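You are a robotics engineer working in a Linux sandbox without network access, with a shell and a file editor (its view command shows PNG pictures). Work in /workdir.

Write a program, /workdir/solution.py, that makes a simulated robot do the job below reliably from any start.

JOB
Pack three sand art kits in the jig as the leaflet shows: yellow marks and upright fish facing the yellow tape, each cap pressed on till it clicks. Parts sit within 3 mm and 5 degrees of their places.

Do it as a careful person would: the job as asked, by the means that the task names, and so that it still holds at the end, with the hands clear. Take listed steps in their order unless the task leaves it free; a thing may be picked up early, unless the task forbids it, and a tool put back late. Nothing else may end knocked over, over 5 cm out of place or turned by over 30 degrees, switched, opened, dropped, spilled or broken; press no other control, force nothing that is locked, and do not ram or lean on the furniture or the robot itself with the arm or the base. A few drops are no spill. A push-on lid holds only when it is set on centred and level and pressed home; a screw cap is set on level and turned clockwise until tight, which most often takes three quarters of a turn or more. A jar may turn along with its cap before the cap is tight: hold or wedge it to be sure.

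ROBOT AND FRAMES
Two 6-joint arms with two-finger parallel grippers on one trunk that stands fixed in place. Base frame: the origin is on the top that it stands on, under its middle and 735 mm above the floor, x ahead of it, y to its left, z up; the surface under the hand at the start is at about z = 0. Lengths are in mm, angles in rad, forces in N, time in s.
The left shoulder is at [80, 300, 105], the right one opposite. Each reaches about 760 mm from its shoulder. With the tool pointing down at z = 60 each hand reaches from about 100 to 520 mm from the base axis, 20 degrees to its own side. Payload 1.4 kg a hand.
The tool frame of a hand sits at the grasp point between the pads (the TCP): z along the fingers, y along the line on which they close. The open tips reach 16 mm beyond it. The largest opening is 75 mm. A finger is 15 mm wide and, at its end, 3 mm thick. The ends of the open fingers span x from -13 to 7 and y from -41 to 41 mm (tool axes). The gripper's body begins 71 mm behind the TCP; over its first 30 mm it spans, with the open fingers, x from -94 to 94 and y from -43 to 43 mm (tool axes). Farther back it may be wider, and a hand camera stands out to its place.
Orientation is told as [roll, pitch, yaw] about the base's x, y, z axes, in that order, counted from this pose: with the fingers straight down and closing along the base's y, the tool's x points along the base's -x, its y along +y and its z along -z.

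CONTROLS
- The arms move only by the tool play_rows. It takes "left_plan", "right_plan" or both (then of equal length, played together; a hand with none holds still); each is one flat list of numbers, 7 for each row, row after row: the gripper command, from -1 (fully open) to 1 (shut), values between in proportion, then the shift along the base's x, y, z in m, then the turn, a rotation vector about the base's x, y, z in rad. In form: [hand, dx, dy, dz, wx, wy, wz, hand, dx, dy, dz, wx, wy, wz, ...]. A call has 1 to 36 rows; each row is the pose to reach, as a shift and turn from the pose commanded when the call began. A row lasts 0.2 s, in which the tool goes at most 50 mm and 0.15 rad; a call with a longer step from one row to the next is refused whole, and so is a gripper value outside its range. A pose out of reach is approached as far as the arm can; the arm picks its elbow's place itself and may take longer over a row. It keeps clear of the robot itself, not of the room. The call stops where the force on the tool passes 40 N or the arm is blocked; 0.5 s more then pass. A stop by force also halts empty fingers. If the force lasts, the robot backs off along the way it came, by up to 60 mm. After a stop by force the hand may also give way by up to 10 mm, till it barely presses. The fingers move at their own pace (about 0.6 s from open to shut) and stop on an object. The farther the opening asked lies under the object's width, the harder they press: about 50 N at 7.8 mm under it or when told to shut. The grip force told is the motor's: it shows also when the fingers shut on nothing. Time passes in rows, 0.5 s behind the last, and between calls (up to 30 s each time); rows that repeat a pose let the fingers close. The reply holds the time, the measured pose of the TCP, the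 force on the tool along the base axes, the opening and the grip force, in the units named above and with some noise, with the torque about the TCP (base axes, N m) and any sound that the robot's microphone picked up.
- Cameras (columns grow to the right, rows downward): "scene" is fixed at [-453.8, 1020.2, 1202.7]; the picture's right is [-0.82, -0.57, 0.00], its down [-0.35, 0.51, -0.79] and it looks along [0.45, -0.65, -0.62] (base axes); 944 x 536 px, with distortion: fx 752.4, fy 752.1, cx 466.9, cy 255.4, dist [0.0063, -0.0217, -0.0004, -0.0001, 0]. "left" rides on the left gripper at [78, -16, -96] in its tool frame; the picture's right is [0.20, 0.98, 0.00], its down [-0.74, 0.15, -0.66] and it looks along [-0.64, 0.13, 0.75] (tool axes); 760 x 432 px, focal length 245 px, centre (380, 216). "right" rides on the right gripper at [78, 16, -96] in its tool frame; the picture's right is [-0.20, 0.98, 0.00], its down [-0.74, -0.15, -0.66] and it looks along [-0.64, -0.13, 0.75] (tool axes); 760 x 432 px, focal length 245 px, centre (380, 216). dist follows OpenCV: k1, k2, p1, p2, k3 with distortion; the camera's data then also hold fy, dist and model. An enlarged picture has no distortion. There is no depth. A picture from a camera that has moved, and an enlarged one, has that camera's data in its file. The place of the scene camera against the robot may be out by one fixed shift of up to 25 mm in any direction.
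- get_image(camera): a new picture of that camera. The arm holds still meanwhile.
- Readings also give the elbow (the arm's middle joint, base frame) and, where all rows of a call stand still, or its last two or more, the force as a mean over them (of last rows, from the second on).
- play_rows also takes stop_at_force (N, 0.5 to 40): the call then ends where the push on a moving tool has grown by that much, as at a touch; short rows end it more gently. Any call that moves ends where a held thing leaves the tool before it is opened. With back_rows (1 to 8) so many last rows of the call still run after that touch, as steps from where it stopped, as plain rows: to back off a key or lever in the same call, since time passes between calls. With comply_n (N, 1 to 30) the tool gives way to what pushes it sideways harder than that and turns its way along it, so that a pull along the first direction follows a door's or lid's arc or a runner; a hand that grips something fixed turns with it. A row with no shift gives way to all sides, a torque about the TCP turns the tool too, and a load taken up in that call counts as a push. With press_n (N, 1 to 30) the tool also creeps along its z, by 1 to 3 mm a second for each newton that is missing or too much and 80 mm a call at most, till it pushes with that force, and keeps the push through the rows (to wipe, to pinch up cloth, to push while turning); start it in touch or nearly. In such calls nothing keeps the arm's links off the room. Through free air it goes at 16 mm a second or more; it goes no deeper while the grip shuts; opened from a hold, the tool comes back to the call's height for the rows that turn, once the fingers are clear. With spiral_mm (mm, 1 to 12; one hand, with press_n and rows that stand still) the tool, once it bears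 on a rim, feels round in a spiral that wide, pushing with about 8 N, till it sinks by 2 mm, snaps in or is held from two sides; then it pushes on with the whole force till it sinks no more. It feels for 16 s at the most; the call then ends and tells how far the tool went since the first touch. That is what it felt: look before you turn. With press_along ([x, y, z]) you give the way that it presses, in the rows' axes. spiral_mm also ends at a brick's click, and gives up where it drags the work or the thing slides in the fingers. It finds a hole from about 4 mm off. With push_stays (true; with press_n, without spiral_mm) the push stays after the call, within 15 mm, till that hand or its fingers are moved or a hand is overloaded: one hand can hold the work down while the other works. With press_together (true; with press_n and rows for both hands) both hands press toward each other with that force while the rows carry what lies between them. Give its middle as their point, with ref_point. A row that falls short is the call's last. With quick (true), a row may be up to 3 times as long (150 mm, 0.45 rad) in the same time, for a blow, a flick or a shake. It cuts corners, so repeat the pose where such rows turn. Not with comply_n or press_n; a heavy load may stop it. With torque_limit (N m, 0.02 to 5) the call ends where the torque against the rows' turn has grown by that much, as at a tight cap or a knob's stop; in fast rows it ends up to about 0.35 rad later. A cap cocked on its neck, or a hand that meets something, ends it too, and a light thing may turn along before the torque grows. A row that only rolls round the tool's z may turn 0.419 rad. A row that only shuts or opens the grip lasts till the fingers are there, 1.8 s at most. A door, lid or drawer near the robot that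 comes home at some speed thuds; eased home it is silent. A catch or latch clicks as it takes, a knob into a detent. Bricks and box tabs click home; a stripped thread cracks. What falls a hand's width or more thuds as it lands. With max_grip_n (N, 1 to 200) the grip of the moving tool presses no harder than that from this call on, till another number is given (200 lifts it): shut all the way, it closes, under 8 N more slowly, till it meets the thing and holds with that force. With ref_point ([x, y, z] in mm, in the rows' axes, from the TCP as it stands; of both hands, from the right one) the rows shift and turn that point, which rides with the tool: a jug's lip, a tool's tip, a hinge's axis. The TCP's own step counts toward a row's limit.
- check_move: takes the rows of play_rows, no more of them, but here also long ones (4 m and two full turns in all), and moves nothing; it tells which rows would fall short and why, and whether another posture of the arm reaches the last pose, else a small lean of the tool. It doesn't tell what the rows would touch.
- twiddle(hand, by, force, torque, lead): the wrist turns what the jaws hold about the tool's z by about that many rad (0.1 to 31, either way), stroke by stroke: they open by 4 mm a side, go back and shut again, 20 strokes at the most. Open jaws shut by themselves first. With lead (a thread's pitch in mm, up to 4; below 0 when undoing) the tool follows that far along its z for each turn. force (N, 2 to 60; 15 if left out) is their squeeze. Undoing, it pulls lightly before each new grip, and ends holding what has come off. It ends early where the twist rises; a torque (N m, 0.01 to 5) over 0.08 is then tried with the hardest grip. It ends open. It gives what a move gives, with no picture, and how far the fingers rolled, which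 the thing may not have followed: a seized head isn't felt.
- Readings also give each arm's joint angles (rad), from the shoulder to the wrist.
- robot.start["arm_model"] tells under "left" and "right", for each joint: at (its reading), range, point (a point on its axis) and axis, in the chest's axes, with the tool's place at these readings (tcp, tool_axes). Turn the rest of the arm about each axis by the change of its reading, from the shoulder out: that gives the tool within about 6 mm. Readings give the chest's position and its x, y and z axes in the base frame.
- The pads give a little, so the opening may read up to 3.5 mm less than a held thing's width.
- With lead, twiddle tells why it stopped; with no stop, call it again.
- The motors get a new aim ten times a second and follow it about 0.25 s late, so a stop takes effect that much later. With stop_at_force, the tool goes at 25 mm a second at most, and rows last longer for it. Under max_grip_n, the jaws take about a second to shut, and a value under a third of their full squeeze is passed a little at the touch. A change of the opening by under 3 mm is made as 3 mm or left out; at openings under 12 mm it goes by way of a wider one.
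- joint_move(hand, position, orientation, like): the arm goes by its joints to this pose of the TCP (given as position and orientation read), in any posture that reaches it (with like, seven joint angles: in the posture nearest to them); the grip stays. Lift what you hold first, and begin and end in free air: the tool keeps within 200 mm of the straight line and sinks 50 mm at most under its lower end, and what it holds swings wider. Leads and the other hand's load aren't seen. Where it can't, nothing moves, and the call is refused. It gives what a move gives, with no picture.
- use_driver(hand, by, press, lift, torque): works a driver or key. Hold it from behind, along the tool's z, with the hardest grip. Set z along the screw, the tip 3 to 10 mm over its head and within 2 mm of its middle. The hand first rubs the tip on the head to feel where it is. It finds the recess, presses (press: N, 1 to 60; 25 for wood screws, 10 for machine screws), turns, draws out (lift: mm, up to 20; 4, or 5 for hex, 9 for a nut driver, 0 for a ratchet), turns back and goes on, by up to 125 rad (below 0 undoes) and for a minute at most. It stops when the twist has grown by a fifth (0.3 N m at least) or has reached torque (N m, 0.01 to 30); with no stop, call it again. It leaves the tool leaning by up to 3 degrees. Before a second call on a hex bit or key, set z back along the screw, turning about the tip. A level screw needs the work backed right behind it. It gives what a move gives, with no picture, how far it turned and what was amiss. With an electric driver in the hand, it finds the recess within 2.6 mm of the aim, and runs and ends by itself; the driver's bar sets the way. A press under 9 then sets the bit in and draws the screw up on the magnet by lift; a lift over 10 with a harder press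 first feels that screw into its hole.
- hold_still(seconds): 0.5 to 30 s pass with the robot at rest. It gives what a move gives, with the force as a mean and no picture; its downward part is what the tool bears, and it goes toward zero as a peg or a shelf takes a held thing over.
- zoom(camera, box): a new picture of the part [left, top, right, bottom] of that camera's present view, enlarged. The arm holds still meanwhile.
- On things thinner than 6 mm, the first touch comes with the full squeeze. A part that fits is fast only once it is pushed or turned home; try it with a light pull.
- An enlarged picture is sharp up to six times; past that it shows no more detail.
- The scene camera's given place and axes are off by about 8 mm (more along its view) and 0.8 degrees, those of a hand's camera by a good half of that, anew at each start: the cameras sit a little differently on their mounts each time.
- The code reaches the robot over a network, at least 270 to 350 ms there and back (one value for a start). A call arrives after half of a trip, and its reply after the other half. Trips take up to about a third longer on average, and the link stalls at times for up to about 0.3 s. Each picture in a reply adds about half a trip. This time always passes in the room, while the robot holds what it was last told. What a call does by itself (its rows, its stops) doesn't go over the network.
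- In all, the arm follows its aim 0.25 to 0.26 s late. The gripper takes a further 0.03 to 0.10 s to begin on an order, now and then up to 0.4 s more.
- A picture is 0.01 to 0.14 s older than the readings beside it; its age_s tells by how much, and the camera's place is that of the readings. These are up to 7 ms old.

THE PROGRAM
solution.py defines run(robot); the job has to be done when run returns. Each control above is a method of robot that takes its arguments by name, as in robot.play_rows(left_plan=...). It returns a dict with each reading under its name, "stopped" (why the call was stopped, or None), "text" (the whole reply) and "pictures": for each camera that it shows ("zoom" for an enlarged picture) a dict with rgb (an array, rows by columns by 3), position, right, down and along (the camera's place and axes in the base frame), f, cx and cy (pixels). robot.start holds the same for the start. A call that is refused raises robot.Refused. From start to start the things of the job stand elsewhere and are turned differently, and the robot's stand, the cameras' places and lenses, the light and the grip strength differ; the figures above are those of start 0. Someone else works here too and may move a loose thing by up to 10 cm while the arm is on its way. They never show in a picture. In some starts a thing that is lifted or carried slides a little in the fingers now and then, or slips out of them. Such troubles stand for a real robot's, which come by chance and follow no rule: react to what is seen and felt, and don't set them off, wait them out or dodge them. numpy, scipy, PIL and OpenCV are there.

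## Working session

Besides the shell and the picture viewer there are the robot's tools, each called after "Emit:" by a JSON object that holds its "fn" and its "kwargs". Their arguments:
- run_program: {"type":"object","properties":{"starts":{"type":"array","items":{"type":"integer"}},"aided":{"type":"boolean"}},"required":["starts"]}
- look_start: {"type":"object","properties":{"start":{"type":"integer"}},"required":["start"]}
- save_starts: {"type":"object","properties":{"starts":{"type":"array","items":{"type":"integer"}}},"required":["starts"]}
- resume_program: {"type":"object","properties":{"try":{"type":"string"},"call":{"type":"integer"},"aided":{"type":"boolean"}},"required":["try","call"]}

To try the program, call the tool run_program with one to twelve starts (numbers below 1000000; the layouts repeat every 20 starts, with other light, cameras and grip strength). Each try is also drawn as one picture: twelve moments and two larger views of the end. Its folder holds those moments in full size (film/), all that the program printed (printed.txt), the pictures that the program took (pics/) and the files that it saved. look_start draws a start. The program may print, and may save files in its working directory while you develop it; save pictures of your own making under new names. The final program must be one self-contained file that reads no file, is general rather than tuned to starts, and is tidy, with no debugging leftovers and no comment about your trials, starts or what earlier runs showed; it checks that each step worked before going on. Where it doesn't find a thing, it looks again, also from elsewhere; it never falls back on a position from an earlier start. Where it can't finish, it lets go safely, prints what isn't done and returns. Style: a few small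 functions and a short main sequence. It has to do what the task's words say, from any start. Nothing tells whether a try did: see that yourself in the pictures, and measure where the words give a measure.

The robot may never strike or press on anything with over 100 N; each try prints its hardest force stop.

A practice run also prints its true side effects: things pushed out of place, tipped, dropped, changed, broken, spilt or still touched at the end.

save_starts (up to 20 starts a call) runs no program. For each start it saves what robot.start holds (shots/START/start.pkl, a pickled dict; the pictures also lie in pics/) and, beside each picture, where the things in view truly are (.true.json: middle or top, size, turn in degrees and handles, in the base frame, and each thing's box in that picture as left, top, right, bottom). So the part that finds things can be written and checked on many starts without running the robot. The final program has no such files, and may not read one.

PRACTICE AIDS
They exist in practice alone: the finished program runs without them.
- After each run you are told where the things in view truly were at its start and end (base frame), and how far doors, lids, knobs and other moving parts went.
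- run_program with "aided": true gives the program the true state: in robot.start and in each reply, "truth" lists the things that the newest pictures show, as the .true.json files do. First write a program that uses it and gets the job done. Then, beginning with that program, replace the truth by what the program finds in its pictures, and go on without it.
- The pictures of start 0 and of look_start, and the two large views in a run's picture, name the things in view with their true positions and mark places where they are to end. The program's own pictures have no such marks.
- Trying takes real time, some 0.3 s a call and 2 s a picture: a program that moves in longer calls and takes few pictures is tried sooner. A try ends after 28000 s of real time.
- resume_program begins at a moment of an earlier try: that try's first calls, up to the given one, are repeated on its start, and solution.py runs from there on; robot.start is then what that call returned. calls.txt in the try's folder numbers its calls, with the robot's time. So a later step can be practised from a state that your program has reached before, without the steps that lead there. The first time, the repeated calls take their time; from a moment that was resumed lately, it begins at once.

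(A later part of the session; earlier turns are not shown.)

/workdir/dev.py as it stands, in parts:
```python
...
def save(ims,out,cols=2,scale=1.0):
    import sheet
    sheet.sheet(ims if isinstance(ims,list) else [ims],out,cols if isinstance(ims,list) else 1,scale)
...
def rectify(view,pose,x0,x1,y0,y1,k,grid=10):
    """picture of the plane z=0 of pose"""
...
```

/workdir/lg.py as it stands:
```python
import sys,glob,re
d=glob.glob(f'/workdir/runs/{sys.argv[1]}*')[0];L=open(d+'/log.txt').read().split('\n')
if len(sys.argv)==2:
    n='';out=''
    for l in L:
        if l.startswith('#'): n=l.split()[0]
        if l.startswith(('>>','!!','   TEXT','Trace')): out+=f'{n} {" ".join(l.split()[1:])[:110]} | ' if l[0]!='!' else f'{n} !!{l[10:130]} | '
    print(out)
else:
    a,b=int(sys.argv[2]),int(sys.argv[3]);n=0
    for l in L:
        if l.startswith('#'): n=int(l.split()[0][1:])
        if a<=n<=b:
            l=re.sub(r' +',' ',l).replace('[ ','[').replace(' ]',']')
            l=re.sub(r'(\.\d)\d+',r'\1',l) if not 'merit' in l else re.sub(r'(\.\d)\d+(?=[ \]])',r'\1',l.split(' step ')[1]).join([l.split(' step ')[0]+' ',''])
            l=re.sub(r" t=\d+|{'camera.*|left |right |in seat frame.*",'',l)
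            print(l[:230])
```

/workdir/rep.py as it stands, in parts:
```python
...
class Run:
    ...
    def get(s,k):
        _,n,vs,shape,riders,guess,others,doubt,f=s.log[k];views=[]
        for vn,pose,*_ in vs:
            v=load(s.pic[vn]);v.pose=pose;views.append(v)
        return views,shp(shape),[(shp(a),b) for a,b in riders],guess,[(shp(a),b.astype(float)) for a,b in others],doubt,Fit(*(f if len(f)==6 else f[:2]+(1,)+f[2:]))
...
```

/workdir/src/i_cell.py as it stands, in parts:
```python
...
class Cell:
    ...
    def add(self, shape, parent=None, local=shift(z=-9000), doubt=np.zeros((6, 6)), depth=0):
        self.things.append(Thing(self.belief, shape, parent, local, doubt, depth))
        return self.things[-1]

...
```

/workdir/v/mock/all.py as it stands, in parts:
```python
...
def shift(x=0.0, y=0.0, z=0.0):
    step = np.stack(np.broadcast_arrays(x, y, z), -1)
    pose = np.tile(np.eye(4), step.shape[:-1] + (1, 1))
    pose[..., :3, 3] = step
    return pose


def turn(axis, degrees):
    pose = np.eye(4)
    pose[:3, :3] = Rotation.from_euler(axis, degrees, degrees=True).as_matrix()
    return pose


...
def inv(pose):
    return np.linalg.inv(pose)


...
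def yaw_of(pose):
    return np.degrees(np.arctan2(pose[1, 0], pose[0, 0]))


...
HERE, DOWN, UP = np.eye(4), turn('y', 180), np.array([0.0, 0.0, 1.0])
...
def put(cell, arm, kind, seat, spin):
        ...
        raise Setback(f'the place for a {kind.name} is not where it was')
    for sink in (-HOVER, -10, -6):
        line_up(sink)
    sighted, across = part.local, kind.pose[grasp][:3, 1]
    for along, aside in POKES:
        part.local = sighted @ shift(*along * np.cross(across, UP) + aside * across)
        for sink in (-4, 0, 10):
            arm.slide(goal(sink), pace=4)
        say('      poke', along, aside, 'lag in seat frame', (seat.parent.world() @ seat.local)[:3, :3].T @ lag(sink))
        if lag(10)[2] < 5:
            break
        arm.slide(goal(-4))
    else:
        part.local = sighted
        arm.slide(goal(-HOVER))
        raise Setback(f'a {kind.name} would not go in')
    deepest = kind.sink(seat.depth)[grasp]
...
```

Emit:
{"fn": "run_program", "kwargs": {"starts": [10,4,0,1], "aided": true}}

```text
start 10: the program ran to its end; ended at 894 s after 563 calls; force stops 1, the hardest at 40 N; side effects: none; picture: runs/011_start10/film.png
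truly, at the start (base frame, mm): packing jig middle [275.0, -120.0, 20.0], turned -90.0 degrees; clear kit case middle [215.0, 137.0, 65.0], turned -90.0 degrees; fish picture board middle [214.0, -375.0, 71.0], turned -90.0 degrees; carded sand strip middle [215.0, -458.0, 67.0], turned -90.0 degrees; long peeling stick middle [212.0, -509.0, 68.0], turned -88.0 degrees; clear kit case middle [295.0, 137.0, 65.0], turned -90.0 degrees; fish picture board middle [294.0, -375.0, 71.0], turned -90.0 degrees; carded sand strip middle [295.0, -458.0, 67.0], turned -90.0 degrees; long peeling stick middle [294.0, -512.0, 68.0], turned -90.0 degrees; clear kit case middle [375.0, 137.0, 65.0], turned -90.0 degrees; fish picture board middle [377.0, -375.0, 71.0], turned -90.0 degrees; carded sand strip middle [375.0, -458.0, 67.0], turned -90.0 degrees; long peeling stick middle [376.0, -508.0, 68.0], turned -90.0 degrees; red header cap middle [215.0, 255.0, 33.0], turned -90.0 degrees; red header cap middle [295.0, 255.0, 33.0], turned -90.0 degrees; red header cap middle [375.0, 255.0, 33.0], turned -90.0 degrees
truly, at the end (base frame, mm): packing jig middle [275.0, -120.0, 20.0], turned -90.0 degrees; clear kit case middle [275.0, -121.0, 64.0], turned -90.0 degrees; fish picture board middle [281.0, -229.0, 73.0], turned -90.0 degrees; carded sand strip middle [274.0, -207.0, 69.0], turned -90.0 degrees; long peeling stick middle [272.0, -147.0, 70.0], turned -49.0 degrees; clear kit case middle [275.0, -231.0, 64.0], turned -90.0 degrees; fish picture board middle [281.0, -122.0, 73.0], turned -90.0 degrees; carded sand strip middle [275.0, 14.0, 69.0], turned -90.0 degrees; long peeling stick middle [271.0, -258.0, 70.0], turned -46.0 degrees; clear kit case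 middle [275.0, -10.0, 64.0], turned -90.0 degrees; fish picture board middle [281.0, -8.0, 73.0], turned -90.0 degrees; carded sand strip middle [274.0, -100.0, 69.0], turned -90.0 degrees; long peeling stick middle [272.0, -36.0, 70.0], turned -43.0 degrees; red header cap middle [275.0, -231.0, 128.0], turned 90.0 degrees; red header cap middle [275.0, -10.0, 128.0], turned 90.0 degrees; red header cap middle [275.0, -121.0, 128.0], turned 90.0 degrees
cpu 82 calls 563

start 4: the program ran to its end; ended at 762 s after 508 calls; force stops 0; side effects: none; picture: runs/011_start4/film.png
truly, at the start (base frame, mm): packing jig middle [263.0, -84.0, 20.0], turned -32.0 degrees; clear kit case middle [215.0, 137.0, 65.0], turned -90.0 degrees; fish picture board middle [214.0, -375.0, 71.0], turned -90.0 degrees; carded sand strip middle [215.0, -458.0, 67.0], turned -90.0 degrees; long peeling stick middle [213.0, -509.0, 68.0], turned -90.0 degrees; clear kit case middle [295.0, 137.0, 65.0], turned -90.0 degrees; fish picture board middle [294.0, -375.0, 71.0], turned -90.0 degrees; carded sand strip middle [295.0, -458.0, 67.0], turned -90.0 degrees; long peeling stick middle [294.0, -512.0, 68.0], turned -90.0 degrees; clear kit case middle [375.0, 137.0, 65.0], turned -90.0 degrees; fish picture board middle [377.0, -375.0, 71.0], turned -90.0 degrees; carded sand strip middle [375.0, -458.0, 67.0], turned -90.0 degrees; long peeling stick middle [376.0, -508.0, 68.0], turned -90.0 degrees; red header cap middle [215.0, 255.0, 33.0], turned -90.0 degrees; red header cap middle [307.0, 295.0, 21.0], turned 118.0 degrees; red header cap middle [408.0, 254.0, 21.0], turned 38.0 degrees
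truly, at the end (base frame, mm): packing jig middle [263.0, -84.0, 20.0], turned -32.0 degrees; clear kit case middle [170.0, -25.0, 64.0], turned -32.0 degrees; fish picture board middle [359.0, -137.0, 73.0], turned -32.0 degrees; clear kit case middle [263.0, -84.0, 64.0], turned -33.0 degrees; fish picture board middle [267.0, -79.0, 73.0], turned -33.0 degrees; clear kit case middle [357.0, -143.0, 64.0], turned -33.0 degrees; fish picture board middle [172.0, -19.0, 73.0], turned -32.0 degrees; carded sand strip middle [339.0, -133.0, 69.0], turned -33.0 degrees; long peeling stick middle [379.0, -161.0, 70.0], turned -33.0 degrees; red header cap middle [170.0, -25.0, 128.0], turned 147.0 degrees; red header cap middle [307.0, 295.0, 21.0], turned 118.0 degrees; red header cap middle [263.0, -84.0, 128.0], turned 147.0 degrees; case board middle [295.0, 195.0, 13.0], turned -90.0 degrees; kit packing leaflet middle [582.0, -117.0, 133.0], turned -80.0 degrees; card board middle [294.0, -425.0, 17.0], turned -90.0 degrees; napkin middle [373.0, 453.0, 35.0], its own corners [[369.0, 416.0, 4.0], [261.0, 380.0, 45.0], [389.0, 506.0, 69.0], [475.0, 530.0, 4.0]], 18% lying open
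Traceback (most recent call last):
  File "solution.py", line 1305, in run
    try: _run(Rec(robot))
         ~~~~^^^^^^^^^^^^
  File "solution.py", line 1242, in run
    pack(cell, kind, [Seat(case, shift(*place), depth) for case in cell.all(CASE)])
    ~~~~^^^^^^^^^^^^^^^^^^^^^^^^^^^^^^^^^^^^^^^^^^^^^^^^^^^^^^^^^^^^^^^^^^^^^^^^^^^
  File "solution.py", line 1229, in pack
    advance(cell, kind, seats)
    ~~~~~~~^^^^^^^^^^^^^^^^^^^
  File "solution.py", line 1208, in advance
    part, seat, route, spins = plan(cell, kind, seats)
                               ~~~~^^^^^^^^^^^^^^^^^^^
  File "solution.py", line 1201, in plan
    raise Setback(f'no {kind.name} can be brought to its place')
<run_path>.Setback: no cap can be brought to its place
cpu 68 calls 508

start 0: the program ran to its end; ended at 737 s after 406 calls; force stops 0; side effects: kit strip2 is still touched; kit stick2 is still touched; picture: runs/011_start0/film.png
truly, at the start (base frame, mm): packing jig middle [253.0, -101.0, 20.0], turned 89.0 degrees; clear kit case middle [215.0, 137.0, 65.0], turned -90.0 degrees; fish picture board middle [214.0, -375.0, 71.0], turned -90.0 degrees; carded sand strip middle [215.0, -458.0, 67.0], turned -90.0 degrees; long peeling stick middle [213.0, -509.0, 68.0], turned -90.0 degrees; clear kit case middle [295.0, 137.0, 65.0], turned -90.0 degrees; fish picture board middle [294.0, -375.0, 71.0], turned -90.0 degrees; carded sand strip middle [295.0, -458.0, 67.0], turned -90.0 degrees; long peeling stick middle [294.0, -512.0, 68.0], turned -90.0 degrees; clear kit case middle [375.0, 137.0, 65.0], turned -90.0 degrees; fish picture board middle [377.0, -375.0, 71.0], turned -90.0 degrees; carded sand strip middle [375.0, -458.0, 67.0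], turned -90.0 degrees; long peeling stick middle [376.0, -508.0, 68.0], turned -90.0 degrees; red header cap middle [215.0, 255.0, 33.0], turned -90.0 degrees; red header cap middle [302.0, 293.0, 21.0], turned 113.0 degrees; red header cap middle [360.0, 296.0, 21.0], turned -93.0 degrees
truly, at the end (base frame, mm): packing jig middle [250.0, -101.0, 24.0], turned 89.0 degrees; clear kit case middle [241.0, -210.0, 68.0], turned 89.0 degrees; fish picture board middle [241.0, 10.0, 76.0], turned 90.0 degrees; carded sand strip middle [247.0, -121.0, 73.0], turned 89.0 degrees; long peeling stick middle [410.0, -188.0, 241.0], turned 95.0 degrees; clear kit case middle [246.0, -101.0, 68.0], turned 89.0 degrees; fish picture board middle [239.0, -99.0, 76.0], turned 89.0 degrees; carded sand strip middle [249.0, -10.0, 73.0], turned 89.0 degrees; long peeling stick middle [331.0, -191.0, 234.0], turned 95.0 degrees; clear kit case middle [248.0, 10.0, 68.0], turned 89.0 degrees; fish picture board middle [234.0, -210.0, 76.0], turned 88.0 degrees; carded sand strip middle [246.0, -237.0, 210.0], turned 94.0 degrees; long peeling stick middle [244.0, -192.0, 228.0], turned 101.0 degrees; red header cap middle [215.0, 255.0, 33.0], turned -90.0 degrees; red header cap middle [360.0, 296.0, 21.0], turned -93.0 degrees; card board middle [338.0, -246.0, 154.0], turned 95.0 degrees
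Traceback (most recent call last):
  File "solution.py", line 1305, in run
    try: _run(Rec(robot))
         ~~~~^^^^^^^^^^^^
  File "solution.py", line 1242, in run
    pack(cell, kind, [Seat(case, shift(*place), depth) for case in cell.all(CASE)])
    ~~~~^^^^^^^^^^^^^^^^^^^^^^^^^^^^^^^^^^^^^^^^^^^^^^^^^^^^^^^^^^^^^^^^^^^^^^^^^^^
  File "solution.py", line 1229, in pack
    advance(cell, kind, seats)
    ~~~~~~~^^^^^^^^^^^^^^^^^^^
  File "solution.py", line 1216, in advance
    put(cell, arm, kind, seat, spins[1])
    ~~~^^^^^^^^^^^^^^^^^^^^^^^^^^^^^^^^^
  File "solution.py", line 1292, in g
    say('>>',name,*[getattr(x,'name',None) or (nm(x.shape)+str(x.world()[:3,3].round()) if isinstance(x,Thing) else x if isinstance(x,(int,np.integer)) else '') for x in a]);return f(*a,**k)
                                                                                                                                                                                     ~^^^^^^^^
  File "solution.py", line 1147, in put
    raise Setback(f'the place for a {kind.name} is not where it was')
<run_path>.Setback: the place for a strip is not where it was
cpu 66 calls 406

start 1: the program ran to its end; ended at 10 s after 4 calls; force stops 0; side effects: none; picture: runs/011_start1/film.png
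truly, at the start (base frame, mm): packing jig middle [263.0, 152.0, 20.0], turned 61.0 degrees; clear kit case middle [217.0, 395.0, 65.0], turned -91.0 degrees; fish picture board middle [214.0, -125.0, 71.0], turned -90.0 degrees; carded sand strip middle [215.0, -208.0, 67.0], turned -90.0 degrees; long peeling stick middle [213.0, -259.0, 68.0], turned -90.0 degrees; clear kit case middle [297.0, 394.0, 65.0], turned -91.0 degrees; fish picture board middle [294.0, -125.0, 71.0], turned -90.0 degrees; carded sand strip middle [295.0, -208.0, 67.0], turned -90.0 degrees; long peeling stick middle [294.0, -262.0, 68.0], turned -90.0 degrees; clear kit case middle [377.0, 393.0, 65.0], turned -91.0 degrees; fish picture board middle [377.0, -125.0, 71.0], turned -90.0 degrees; carded sand strip middle [375.0, -208.0, 67.0], turned -90.0 degrees; long peeling stick middle [373.0, -258.0, 68.0], turned -90.0 degrees; red header cap middle [218.0, 513.0, 33.0], turned -91.0 degrees; red header cap middle [325.0, 524.0, 21.0], turned 99.0 degrees; red header cap middle [402.0, 542.0, 21.0], turned -144.0 degrees
truly, at the end (base frame, mm): packing jig middle [263.0, 152.0, 20.0], turned 61.0 degrees; clear kit case middle [217.0, 395.0, 65.0], turned -91.0 degrees; fish picture board middle [214.0, -125.0, 71.0], turned -90.0 degrees; carded sand strip middle [215.0, -208.0, 67.0], turned -90.0 degrees; long peeling stick middle [213.0, -259.0, 68.0], turned -90.0 degrees; clear kit case middle [297.0, 394.0, 65.0], turned -91.0 degrees; fish picture board middle [294.0, -125.0, 71.0], turned -90.0 degrees; carded sand strip middle [295.0, -208.0, 67.0], turned -90.0 degrees; long peeling stick middle [294.0, -262.0, 68.0], turned -90.0 degrees; clear kit case middle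 [377.0, 393.0, 65.0], turned -91.0 degrees; fish picture board middle [377.0, -125.0, 71.0], turned -90.0 degrees; carded sand strip middle [375.0, -208.0, 67.0], turned -90.0 degrees; long peeling stick middle [373.0, -258.0, 68.0], turned -90.0 degrees; red header cap middle [218.0, 513.0, 33.0], turned -91.0 degrees; red header cap middle [325.0, 524.0, 21.0], turned 99.0 degrees; red header cap middle [402.0, 542.0, 21.0], turned -144.0 degrees
Traceback (most recent call last):
  File "solution.py", line 1305, in run
    try: _run(Rec(robot))
         ~~~~^^^^^^^^^^^^
  File "solution.py", line 1238, in run
    survey(cell)
    ~~~~~~^^^^^^
  File "solution.py", line 1292, in g
    say('>>',name,*[getattr(x,'name',None) or (nm(x.shape)+str(x.world()[:3,3].round()) if isinstance(x,Thing) else x if isinstance(x,(int,np.integer)) else '') for x in a]);return f(*a,**k)
                                                                                                                                                                                     ~^^^^^^^^
  File "solution.py", line 1048, in survey
    arm.park()
    ~~~~~~~~^^
  File "solution.py", line 887, in park
    self.travel(rest)
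    ~~~~~~~~~~~^^^^^^
  File "solution.py", line 874, in travel
    self.follow(find_way(*ends, free))
    ~~~~~~~~~~~^^^^^^^^^^^^^^^^^^^^^^^
  File "solution.py", line 854, in follow
    self.play(np.c_[chunk[:, :3, 3] - origin[:3, 3], untwist(chunk @ inv(origin))[:, 3:]])
    ~~~~~~~~~^^^^^^^^^^^^^^^^^^^^^^^^^^^^^^^^^^^^^^^^^^^^^^^^^^^^^^^^^^^^^^^^^^^^^^^^^^^^^
  File "solution.py", line 841, in play
    raise Setback(reply['stopped'])
<run_path>.Setback: stopped in row 12 (right hand): the arm was blocked (hand on something outside); the commanded pose is now the measured one
cpu 0 calls 4
```

View /workdir/runs/011_start10/film.png

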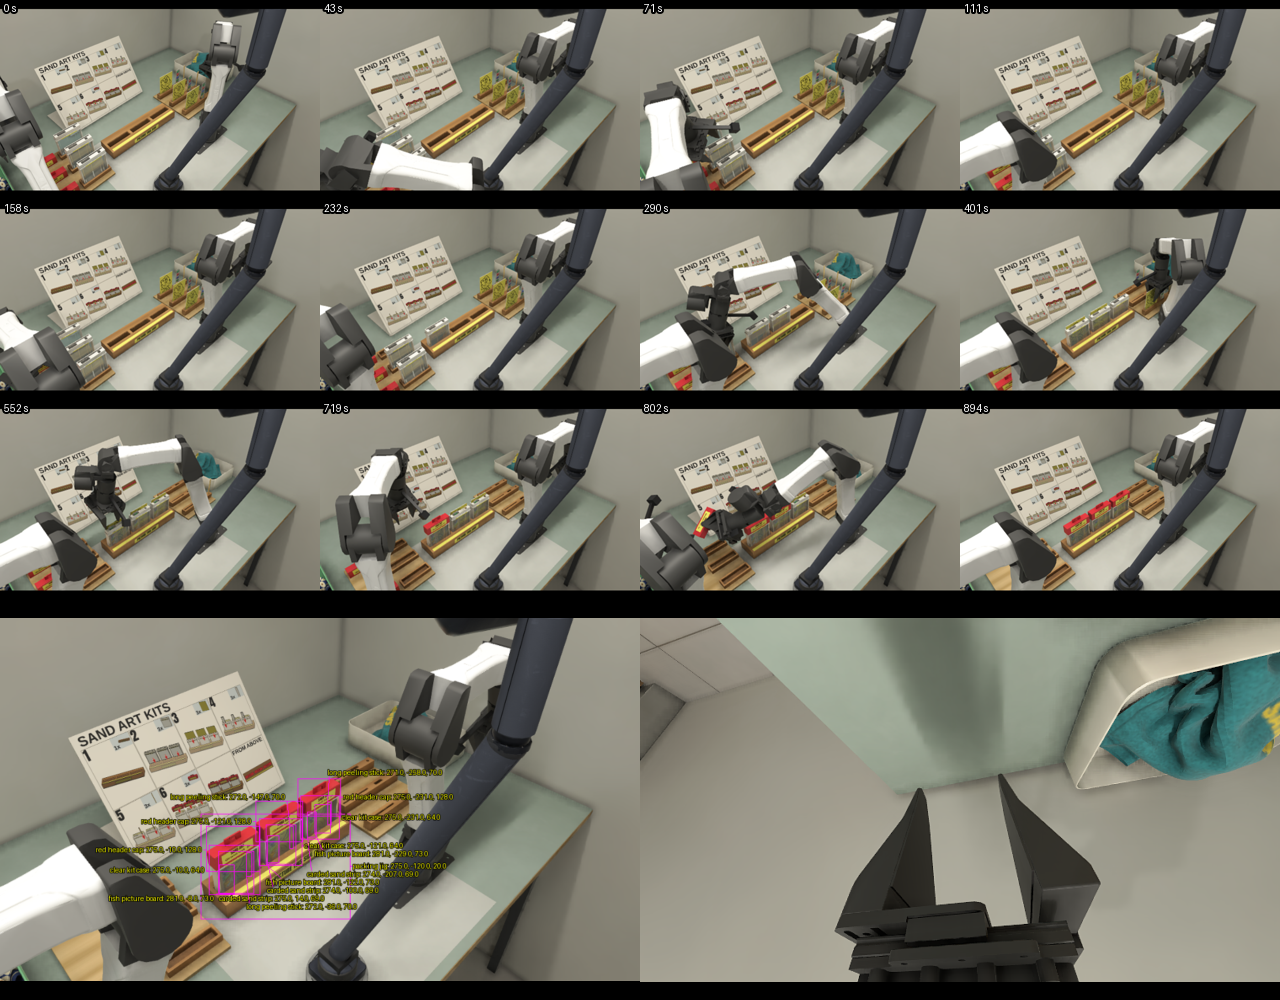

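```bash
cd /workdir; python lg.py 011_start10 | cut -c1-3500; grep "find" runs/011_start10/log.txt | cut -c1-170
```

```text
 survey | #4 locate JIG[ 0. 0. -9000.] | #8 locate RACK[ 0. 0. -9000.] | #11 locate TRAY[ 0. 0. -9000.] | #46 locate CAP[ 0. 0. -9000.] | #50 locate CAP[ 0. 0. -9000.] | #56 locate CAP[ 0. 0. -9000.] | #65 take left case CASE[363. 140. 11.] 31 | #78 put left case | #96 take right case CASE[203. 140. 11.] 83 | #110 put right case | #126 take right case CASE[283. 140. 11.] 84 | #139 put right case | #155 take right board BOARD[ 282. -372. 12.] 232 | #168 put right board | #184 take right board BOARD[ 362. -373. 12.] 233 | #197 put right board | #217 take right board BOARD[ 201. -373. 12.] 58 | #231 put right board | #246 take right strip STRIP[ 361. -457. 12.] 109 | #260 put right strip | #276 take right strip STRIP[ 201. -457. 12.] 17 | #290 put right strip | #313 take right strip STRIP[ 281. -457. 12.] 202 | #326 put right strip | #342 take right stick STICK[ 202. -509. 12.] 32 | #355 put right stick | #371 take right stick STICK[ 282. -510. 12.] 32 | #384 put right stick | #400 take right stick STICK[ 361. -509. 12.] 32 | #413 put right stick | #430 take left cap CAP[283. 257. 8.] 33 | #443 put left cap | #457 heard: snap | #461 take left cap CAP[365. 258. 6.] 34 | #475 put left cap | #489 heard: snap | #491 stops so far: 1, the hardest at 40 N | stopped in row 1 (left hand): the force on the tool passed its limit at | #495 take right cap CAP[203. 257. 8.] 37 | #509 hand_over right left cap 138 | #511 take left cap CAP[354. 147. 180.] 138 | #524 hand_over left right cap 110 | #529 take right cap CAP[292. 114. 181.] 110 | #544 put right cap | #557 heard: snap | stops so far: 1, the hardest at 40 N | 
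    find scene JIG True [(0.81, 6), (0.67, 5), (0.66, 9), (0.48, 11)] [ 261.55 -116.79    0.  ] -90.3 [0. 0. 1.]
    find right JIG True [(0.65, 20), (0.53, 24), (0.53, 22), (0.47, 21)] [ 271.96 -116.7     0.  ] -90.2 [0. 0. 1.]
    find scene RACK True [(0.33, 39), (0.32, 33), (0.32, 31), (0.31, 34)] [ 290.43 -423.52    0.  ] -89.8 [0. 0. 1.]
    find right RACK True [(0.43, 51), (0.41, 46), (0.33, 47), (0.19, 50)] [ 278.53 -426.13    0.  ] -90.3 [0. 0. 1.]
    find scene TRAY False [(0.08, 60), (0.05, 66), (0.03, 64), (0.01, 65)] [    0.     0. -9000.] 0.0 [0. 0. 1.]
    find left TRAY False [(0.17, 76), (0.14, 77), (0.11, 73), (0.05, 79)] [    0.     0. -9000.] 0.0 [0. 0. 1.]
    find right TRAY True [(0.35, 96), (0.32, 93), (0.06, 97), (0.05, 92)] [201.13 196.13   0.  ] -90.3 [0. 0. 1.]
    find left TRAY True [(0.5, 107), (0.36, 108), (0.19, 105), (0.07, 109)] [293.44 188.4    0.  ] -85.9 [0. 0. 1.]
    find scene CAP True [(0.52, 163), (0.44, 158), (0.42, 159), (0.39, 161)] [325.22 295.16   9.48] -179.8 [-0.05  0.03  1.  ]
    find left CAP True [(0.8, 181), (0.8, 173), (0.72, 172), (0.67, 179)] [364.94 256.51   5.62] 90.2 [-0.    0.01  1.  ]
    find scene CAP False [(0.36, 187), (0.33, 183), (0.23, 184), (0.19, 190)] [    0.     0. -9000.] 0.0 [0. 0. 1.]
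    find left CAP True [(0.62, 206), (0.6, 205), (0.58, 204), (0.58, 201)] [203.72 256.07   6.7 ] 89.8 [-0.01  0.01  1.  ]
    find left CAP True [(0.69, 217), (0.69, 216), (0.69, 212), (0.68, 213)] [203.36 256.92   7.69] 89.9 [-0.01  0.01  1.  ]
    find scene CAP False [(0.32, 229), (0.32, 223), (0.27, 230), (0.23, 224)] [    0.     0. -9000.] 0.0 [0. 0. 1.]
    find left CAP False [(0.67, 241), (0.62, 238), (0.6, 240), (0.54, 239)] [    0.     0. -9000.] 0.0 [0. 0. 1.]
    find left CAP True [(0.61, 253), (0.59, 256), (0.54, 255), (0.51, 257)] [283.32 255.93   9.61] -90.2 [ 0.02 -0.02  1.  ]
    find left CAP True [(0.8, 275), (0.69, 276), (0.56, 273), (0.55, 274)] [283.2  257.34   7.33] 89.5 [-0.01  0.    1.  ]
```

```bash
cd /workdir && export OMP_NUM_THREADS=1 OPENBLAS_NUM_THREADS=1 && grep -n "zoom\|get_image" runs/011_start10/log.txt | sed -n '20,34p' | cut -c1-90 | tr '\n' ';'; cat > pic.py <<'E'
from rep import *
r=Run(sys.argv[1]);ims=[]
for n in sys.argv[2:]:
    im=np.array(Image.open(r.pic[int(n)]).convert('RGB'));im=cv2.resize(im,(760,432),interpolation=cv2.INTER_AREA)
    cv2.putText(im,'#'+n,(5,20),0,.6,(255,0,0),2);ims.append(im)
save(ims,'v/a.png',min(len(ims),2 if len(ims)<=4 else 3),1.0 if len(ims)<=4 else .8)
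E
python pic.py 011_start10 47 50 56 65
```

```text
99:#51 zoom {'camera': 'scene', 'box': [0, 121, 730, 536]};102:#53 get_image {'camera': 'left'};107:#55 get_image {'camera': 'left'};110:#56 zoom {'camera': 'left', 'box': [0, 0, 608, 346]};113:#57 zoom {'camera': 'scene', 'box': [0, 121, 730, 536]};116:#59 get_image {'camera': 'left'};122:#61 get_image {'camera': 'left'};129:#64 get_image {'camera': 'left'};132:#65 zoom {'camera': 'left', 'box': [128, 23, 615, 300]};137:#68 get_image {'camera': 'left'};140:#69 zoom {'camera': 'left', 'box': [217, 21, 573, 223]};143:#71 zoom {'camera': 'left', 'box': [201, 28, 593, 251]};146:#73 zoom {'camera': 'left', 'box': [181, 33, 627, 287]};155:#80 get_image {'camera': 'left'};159:#82 zoom {'camera': 'left', 'box': [219, 14, 580, 219]};
```

View /workdir/v/a.png

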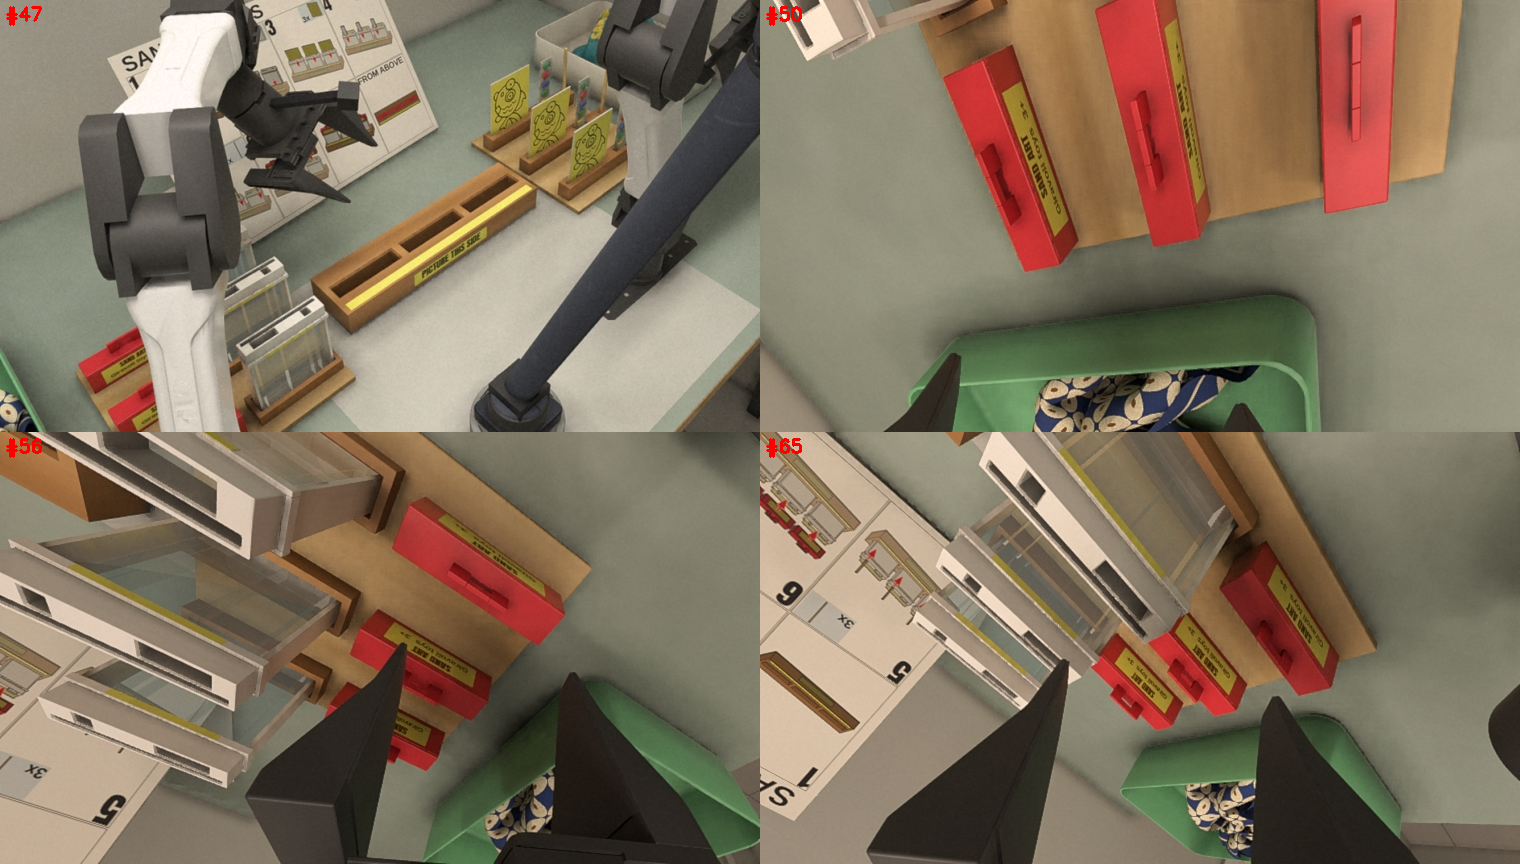

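```bash
cd /workdir && export OMP_NUM_THREADS=1 OPENBLAS_NUM_THREADS=1 && ls runs/011_start10/film; awk '/zoom|get_image/{printf "%s ", $1}' runs/011_start10/log.txt | tr ' ' '\n' | tail -32 | tr '\n' ' '; python lg.py 011_start10 455 461;  python lg.py 011_start10 487 494
```

```text
00_0s.png
01_43s.png
02_71s.png
03_111s.png
04_158s.png
05_232s.png
06_290s.png
07_401s.png
08_552s.png
09_719s.png
10_802s.png
11_894s.png
#448 #450 #452 #461 #465 #466 #468 #470 #478 #480 #482 #484 #493 #499 #500 #502 #504 #511 #514 #515 #517 #519 #529 #532 #533 #535 #537 #546 #548 #550 #552 #561 #455 rows=4 d=[0.2 -0.6 -14.1] p=[261.7 -22.2 148.] f=[0.8 -0.8 0.6] gap=23.8 
 poke 0 0 lag 
#456 rows=2 d=[0.2 1.0 -7.5] p=[262.3 -22.5 140.9] f=[-0.6 0.7 0.7] gap=23.8 
 lag 14.4 [0.5 -1.4 0.3]
#457 rows=10 d=[0. 0. 0.] p=[260.6 -22.9 136.2] f=[-1.3 2.4 19.8] gap=24.0 {'press_n': 25, 'press_along': [0, 0, -1]} {'heard': 'snap'}
 TEXT heard: snap
 lag [-0.5 -3.6 -5.3]
#458 rows=3 d=[0. 0. 0.] p=[260.5 -23.1 136.2] f=[-2.5 2. 21.] gap=24.0 
#459 rows=1 d=[0. 0. 0.] p=[260.7 -19.9 98.5] f=[0.7 -0.2 3.] gap=52.0 {'max_grip_n': 200} 
#460 rows=4 d=[-0.4 13.9 48.0] p=[260.7 -5.2 135.1] f=[-0.4 -0.1 -0.8] gap=52.0 
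#461 get_image 
 fit[863] JIG merit 0.59 n 298 sh 0.86 [2.1 2.4 0.8 0.1 -0.7 0.1] sd [1.6 1.8 1.6 0.4 0.4 0.4]
 fit[864] CAP merit 0.42 n 216 sh 0.88 [0.2 0.8 -0.2 -0.3 -0.3 0.0] sd [0.9 0.9 0.8 1.0 0.5 0.6]
>> take cap CAP[365. 258. 6.] 34 
#487 rows=4 d=[-0.2 -0.5 -14.1] p=[263.2 -132.3 147.4] f=[-2.1 4.2 -2.8] gap=23.8 
 poke 0 0 lag 
#488 rows=1 d=[-1.5 -1.2 -4.9] p=[262.1 -133.7 145.7] f=[0. -0.9 3.4] gap=23.8 
 lag 14.4 [0.5 -0.3 3.1]
#489 rows=10 d=[0. 0. 0.] p=[258.7 -134.3 140.1] f=[-1.5 4.3 16.7] gap=23.8 {'press_n': 25, 'press_along': [0, 0, -1]} {'heard': 'snap'}
 TEXT heard: snap
 lag [-2.1 -3.6 -3.5]
#490 rows=3 d=[0. 0. 0.] p=[258.6 -134.5 140.1] f=[-0.6 4.2 15.9] gap=23.8 
#491 rows=1 d=[0. 0. 0.] p=[261.3 -135.5 104.8] f=[-0.3 0.5 -0.3] gap=51.8 {'max_grip_n': 200} {'stopped': 'stopped in row 1 (hand): the force on the tool passed its limit at 40 N (the readings are from after the stop); the comman
 TEXT stops so far: 1, the hardest at 40 N | stopped in row 1 (hand): the force on the tool passed its limit at 40 N (the readings are from after the stop); the commanded pose is now the measured one
#492 rows=4 d=[-0.6 20.9 45.3] p=[258.5 -115.4 142.9] f=[-1.7 1.6 -1.8] gap=51.8 {'stops so far': '1, the hardest at 40 N'}
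#493 get_image 
 fit[908] RACK merit 0.59 n 108 sh 0.26 [0.6 1.1 0.3 -0.1 -0.0 0.1] sd [2.0 3.1 3.0 0.5 0.4 0.5]
 fit[909] CAP merit 0.38 n 196 sh 0.83 [-0.1 2.2 0.5 -0.8 -0.2 0.1] sd [1.4 1.3 1.1 1.0 0.4 0.7]
#494 rows=14 d=[153.0 461.1 65.6] p=[410.5 346.6 211.2] f=[1.9 0.9 1.1] gap=51.8 {'stops so far': '1, the hardest at 40 N'}
```

```bash
cd /workdir && export OMP_NUM_THREADS=1 OPENBLAS_NUM_THREADS=1 && sed -i "s/|in seat frame.\*\"/\"/" lg.py; python lg.py 011_start10 296 313 | cut -c1-150; grep -h poke runs/011_start*/log.txt | sed 's/lag in seat frame//; s/  */ /g; s/poke//' | tr '\n' ';'; python pic.py 011_start10 493 514 532 561
```

```text
#296 zoom 
 fit[626] CASE merit 0.34 n 300 sh 0.58 [-0.4 -0.0 0.2 -0.2 0.1 0.0] sd [0.9 0.9 0.6 0.3 0.3 0.2]
 fit[627] STRIP merit 0.46 n 267 sh 0.56 [-0.0 0.0 -0.0 -0.0 0.0 -0.2] sd [0.4 0.2 0.7 0.2 0.5 0.4]
#297 rows=1 d=[-0. 0.7 -5.1] p=[260.1 -210.8 186.9] f=[1.2 -0.6 1.6] gap=4.6 
#298 zoom 
 fit[630] CASE merit 0.31 n 300 sh 0.61 [-0.3 -0.7 0.1 -0.0 0.0 0.1] sd [0.8 0.7 0.6 0.2 0.3 0.2]
 fit[631] STRIP merit 0.45 n 268 sh 0.55 [0.0 0.0 0.0 -0.0 -0.0 -0.1] sd [0.3 0.1 0.7 0.1 0.5 0.3]
#299 rows=1 d=[1.9 0.1 -0.3] p=[261.4 -211.4 186.] f=[-0.6 0.5 -1.] gap=4.6 
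#300 rows=1 d=[1.2 1.1 -3.4] p=[264.1 -209.9 185.2] f=[0.5 -1.9 2.] gap=4.6 
#301 rows=4 d=[2.4 1.6 -12.6] p=[265.4 -204.7 179.6] f=[-2.3 -3.1 5.1] gap=4.6 
 poke 0 0 lag in seat frame [-5.0 0.1 6.8]
#302 rows=1 d=[-3.4 -5.9 6.9] p=[264.7 -208.9 180.6] f=[1.1 0.7 0.2] gap=4.6 
#303 rows=2 d=[-2.7 0.9 6.2] p=[260.2 -210.5 183.5] f=[1.5 -0.6 -0.9] gap=4.6 
#304 rows=1 d=[2.4 2.8 -0.5] p=[261.9 -209.4 184.5] f=[0.9 0.4 0.5] gap=4.6 
#305 rows=4 d=[4.5 3.8 -11.6] p=[266.6 -201.5 180.5] f=[-0.5 -1.2 5.3] gap=4.6 
 poke 2.5 0 lag in seat frame [-5.5 2.0 7.3]
#306 rows=1 d=[-4.6 -6.4 6.3] p=[264.5 -206.2 180.7] f=[0.2 -0.6 2.1] gap=4.6 
#307 rows=3 d=[-2.5 -7.1 5.6] p=[260.1 -217.4 183.2] f=[0.5 0.1 -0.5] gap=4.6 
#308 rows=2 d=[2.5 4.3 -0.7] p=[263. -214.7 183.3] f=[0. -0.4 1.4] gap=4.6 
#309 rows=3 d=[3.4 3.6 -10.8] p=[264.9 -210.5 173.9] f=[-1. 0.3 -0.6] gap=4.6 
 poke -2.5 0 lag in seat frame [-0.6 -1.1 1.3]
#310 rows=4 d=[6.1 1.9 -18.6] p=[271.3 -209.1 154.6] f=[-2. -0.3 -1.6] gap=4.6 
 lag 26.6 [0.0 -0.1 -0.5]
#311 rows=1 d=[0. 0. 0.] p=[271.9 -208.9 153.9] f=[-1.1 0.3 -1.6] gap=33.8 {'max_grip_n': 200} 
#312 rows=1 d=[-0. 0.0 10.] p=[272. -209. 163.2] f=[-1. 0.1 -1.2] gap=33.8 
#313 get_image 
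 fit[647] RACK merit 0.83 n 300 sh 0.27 [-0.7 -0.9 -1.1 -0.2 0.1 -0.0] sd [1.8 2.4 2.0 0.4 0.4 0.4]
 fit[648] STRIP merit 0.01 n 35 sh 0.26 [-0.1 2.1 -0.0 -2.9 -0.0 -0.1] sd [1.2 1.2 1.0 1.0 0.5 0.6]
>> take strip STRIP[281. -457. 12.] 202 
  0 0 [-0.43 0.72 1.97];  0 0 [-0.43 0.13 0.62];  0 0 [ 0.08 0.49 -3.18];  0 0 [ 0.62 -0.52 -6.43];  0 0 [ 4.22 -1.75 6.45];  2.5 0 [-0.27 -0.05 1.13];  0 0 [-0.06 0.38 -1.24];  0 0 [-0.01 0.98 -1.24];  0 0 [ 0.19 1.88 -1.18];  0 0 [-0.59 -0.66 1.23];  0 0 [ 0.19 -1.16 0.96];  0 0 [-0.14 0.01 1.79];  0 0 [-0.88 -0.83 -0.02];  0 0 [-0.11 0.01 6.58];  2.5 0 [0.65 0.42 1.27];  0 0 [-0.24 -0.58 0.11];  0 0 [-0.47 0.61 -0.56];  0 0 [-5.09 0.18 6.89];  2.5 0 [-5.57 2.09 7.34];  -2.5 0 [-0.61 -1.13 1.37];  0 0 [ 0.47 1.45 -0.4 ];  0 0 [ 0.36 -0.39 -1.32];  0 0 [ 0.15 -1.31 -0.11];  0 0 [ 0.49 0.92 -1.47];  0 0 [1.53 0.21 2.84];  0 0 [-0.93 1.67 0.37];  0 0 [-0.26 -0.37 1.55];  0 0 [-0.28 0.31 1.84];  0 0 [-0.12 0.59 4.77];  0 0 [-0.1 0.4 6.11];  2.5 0 [ 0.98 -0.57 4.78];  0 0 [-0.27 2.09 -0.94];  0 0 [ 0.56 0.12 -1.18];  0 0 [-0.36 -0.2 0.07];  0 0 [ 0.23 0.09 -1.5 ];  0 0 [-1.32 0.63 1.34];  0 0 [-1.45 0.06 -3.78];  0 0 [-1.18 -0.65 5.29];  2.5 0 [-0.25 0.74 6.27];  -2.5 0 [ 0.32 -0.97 1.01];  0 0 [-0.12 0.81 -1.28];  0 0 [-1.73 -0.53 5.56];  2.5 0 [-0.17 -0.65 6.01];  -2.5 0 [-0.97 -0.55 2.19];  0 0 [0.26 0.76 1.4 ];  0 0 [-0.13 -0.85 1.35];
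```

View /workdir/v/a.png

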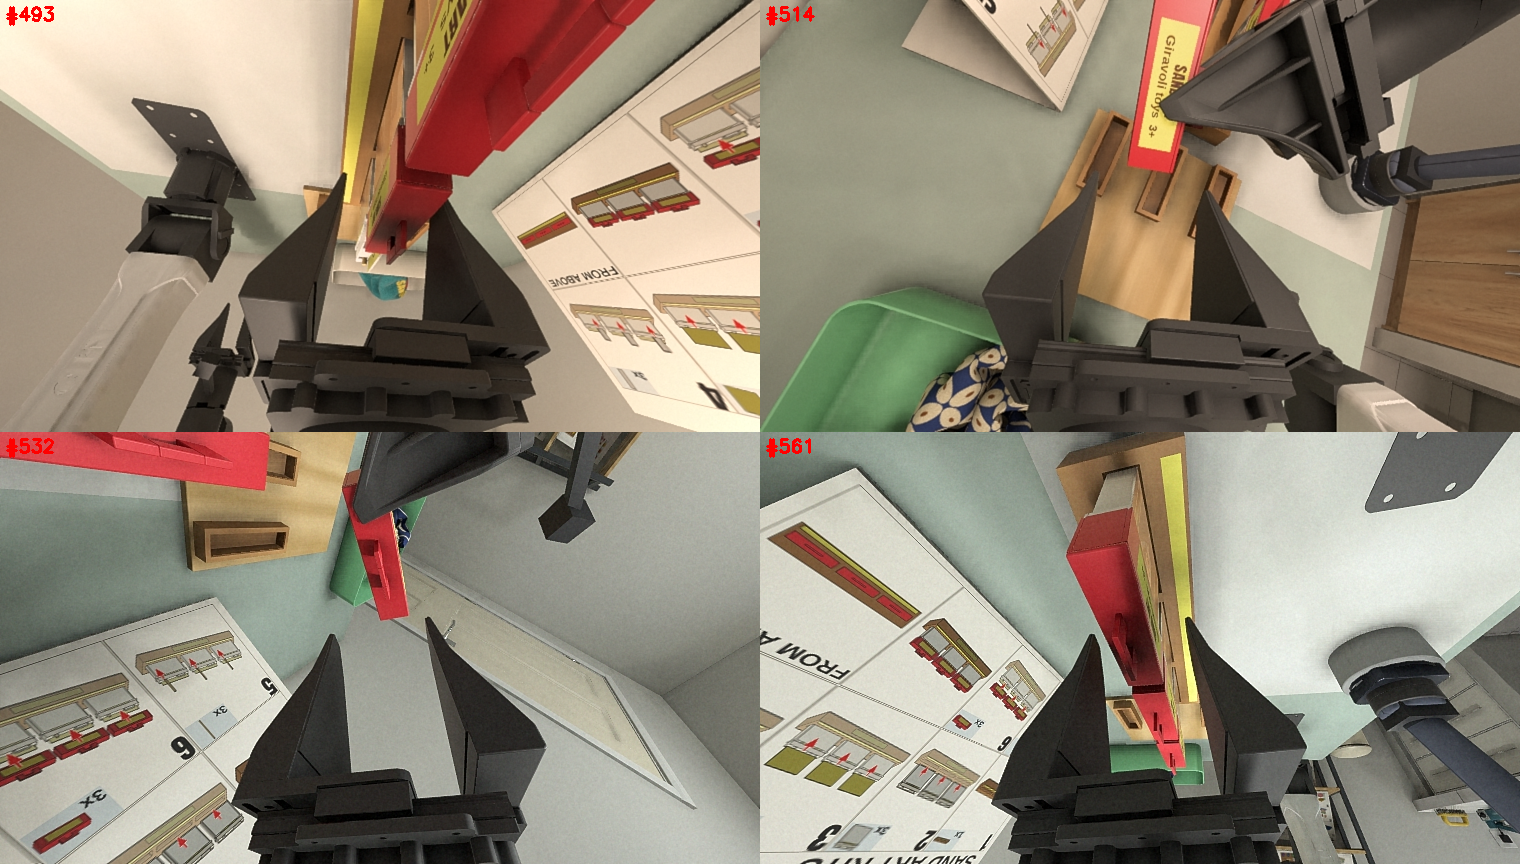

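```bash
cd /workdir && export OMP_NUM_THREADS=1 OPENBLAS_NUM_THREADS=1 && python pic.py 011_start10 511 515 517 529 533 535
```

```text
(no output)
```

View /workdir/v/a.png

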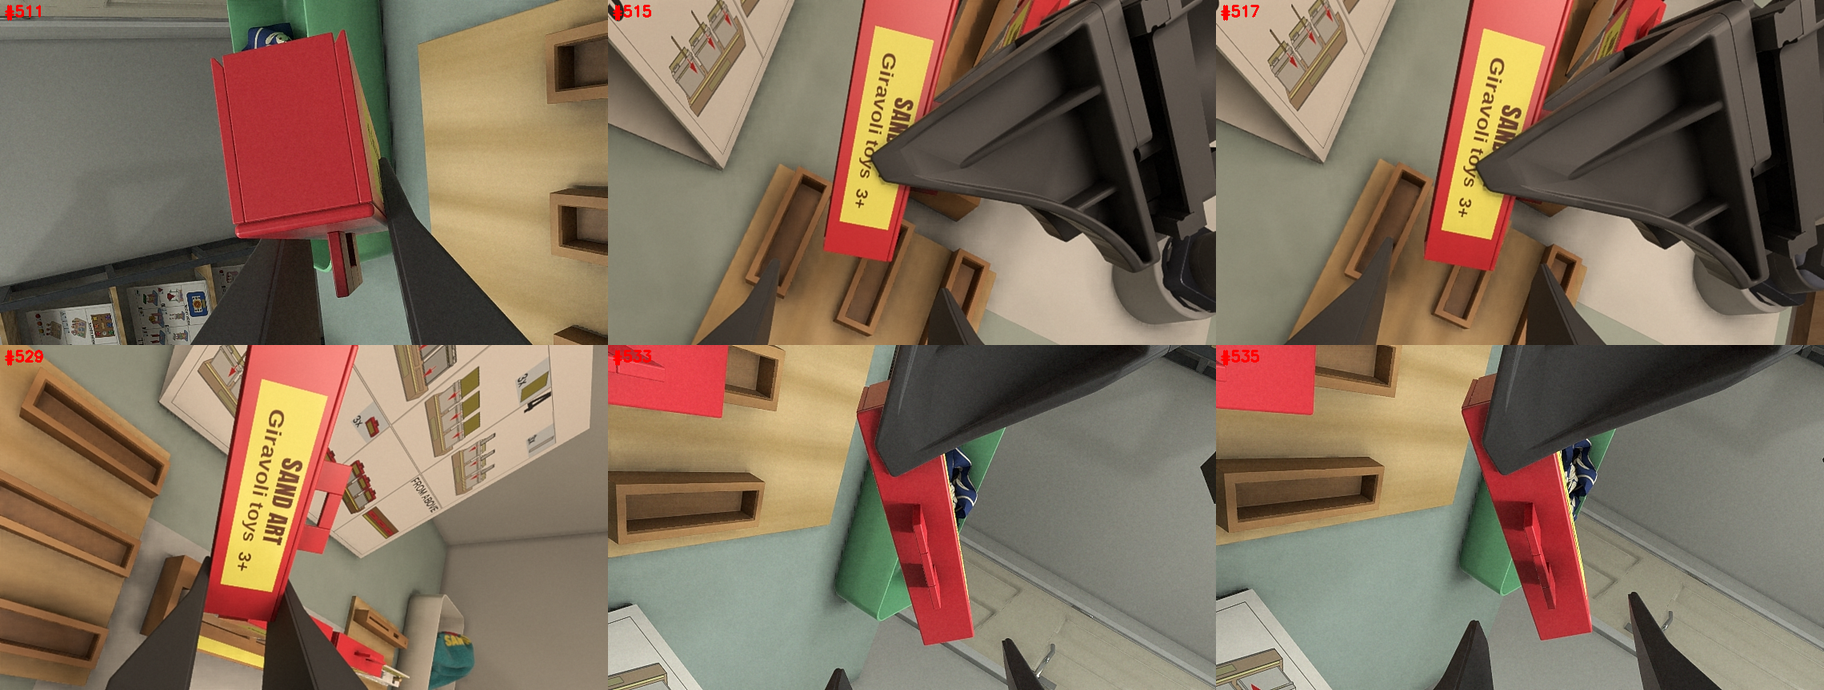

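```bash
cd /workdir && export OMP_NUM_THREADS=1 OPENBLAS_NUM_THREADS=1 && cat > m5.py <<'E'
from rep import *
r=Run('011_start10');best={}
for k,l in enumerate(r.log):
    if l[0]=='fit' and l[3]=='CAP' and l[-1][0]>.4:
        vn,pose,_,f,_=l[2][0];c=(inv(l[-1][3])@pose)[:3,3]-(0,0,16);d=np.linalg.norm(c)
        if abs(yaw_of(l[-1][3])-90)>20 and l[1]<430: continue
        q=abs(c[1])/d*f/d*l[-1][2];key=np.sign(c[1])
        best.setdefault(key,[]).append((q,k,l[1]))
ims=[]
for key in best:
  seen=set()
  for q,k,n in sorted(best[key])[::-1]:
    if n in seen: continue
    seen.add(n);views,*_,f=r.get(k);P=f.pose@(HERE if key<0 else turn('z',180))@shift(y=-12)@turn('x',90)
    im=rectify(views[0],P,-60,60,-5,52,5,grid=200);cv2.putText(im,f'{"true back" if key<0 else "true front"} #{n}',(5,20),0,.6,(0,0,255),2);ims.append(im)
    if len(seen)==3: break
save(ims,'v/a.png',3,1)
E
python m5.py
```

```text
(no output)
```

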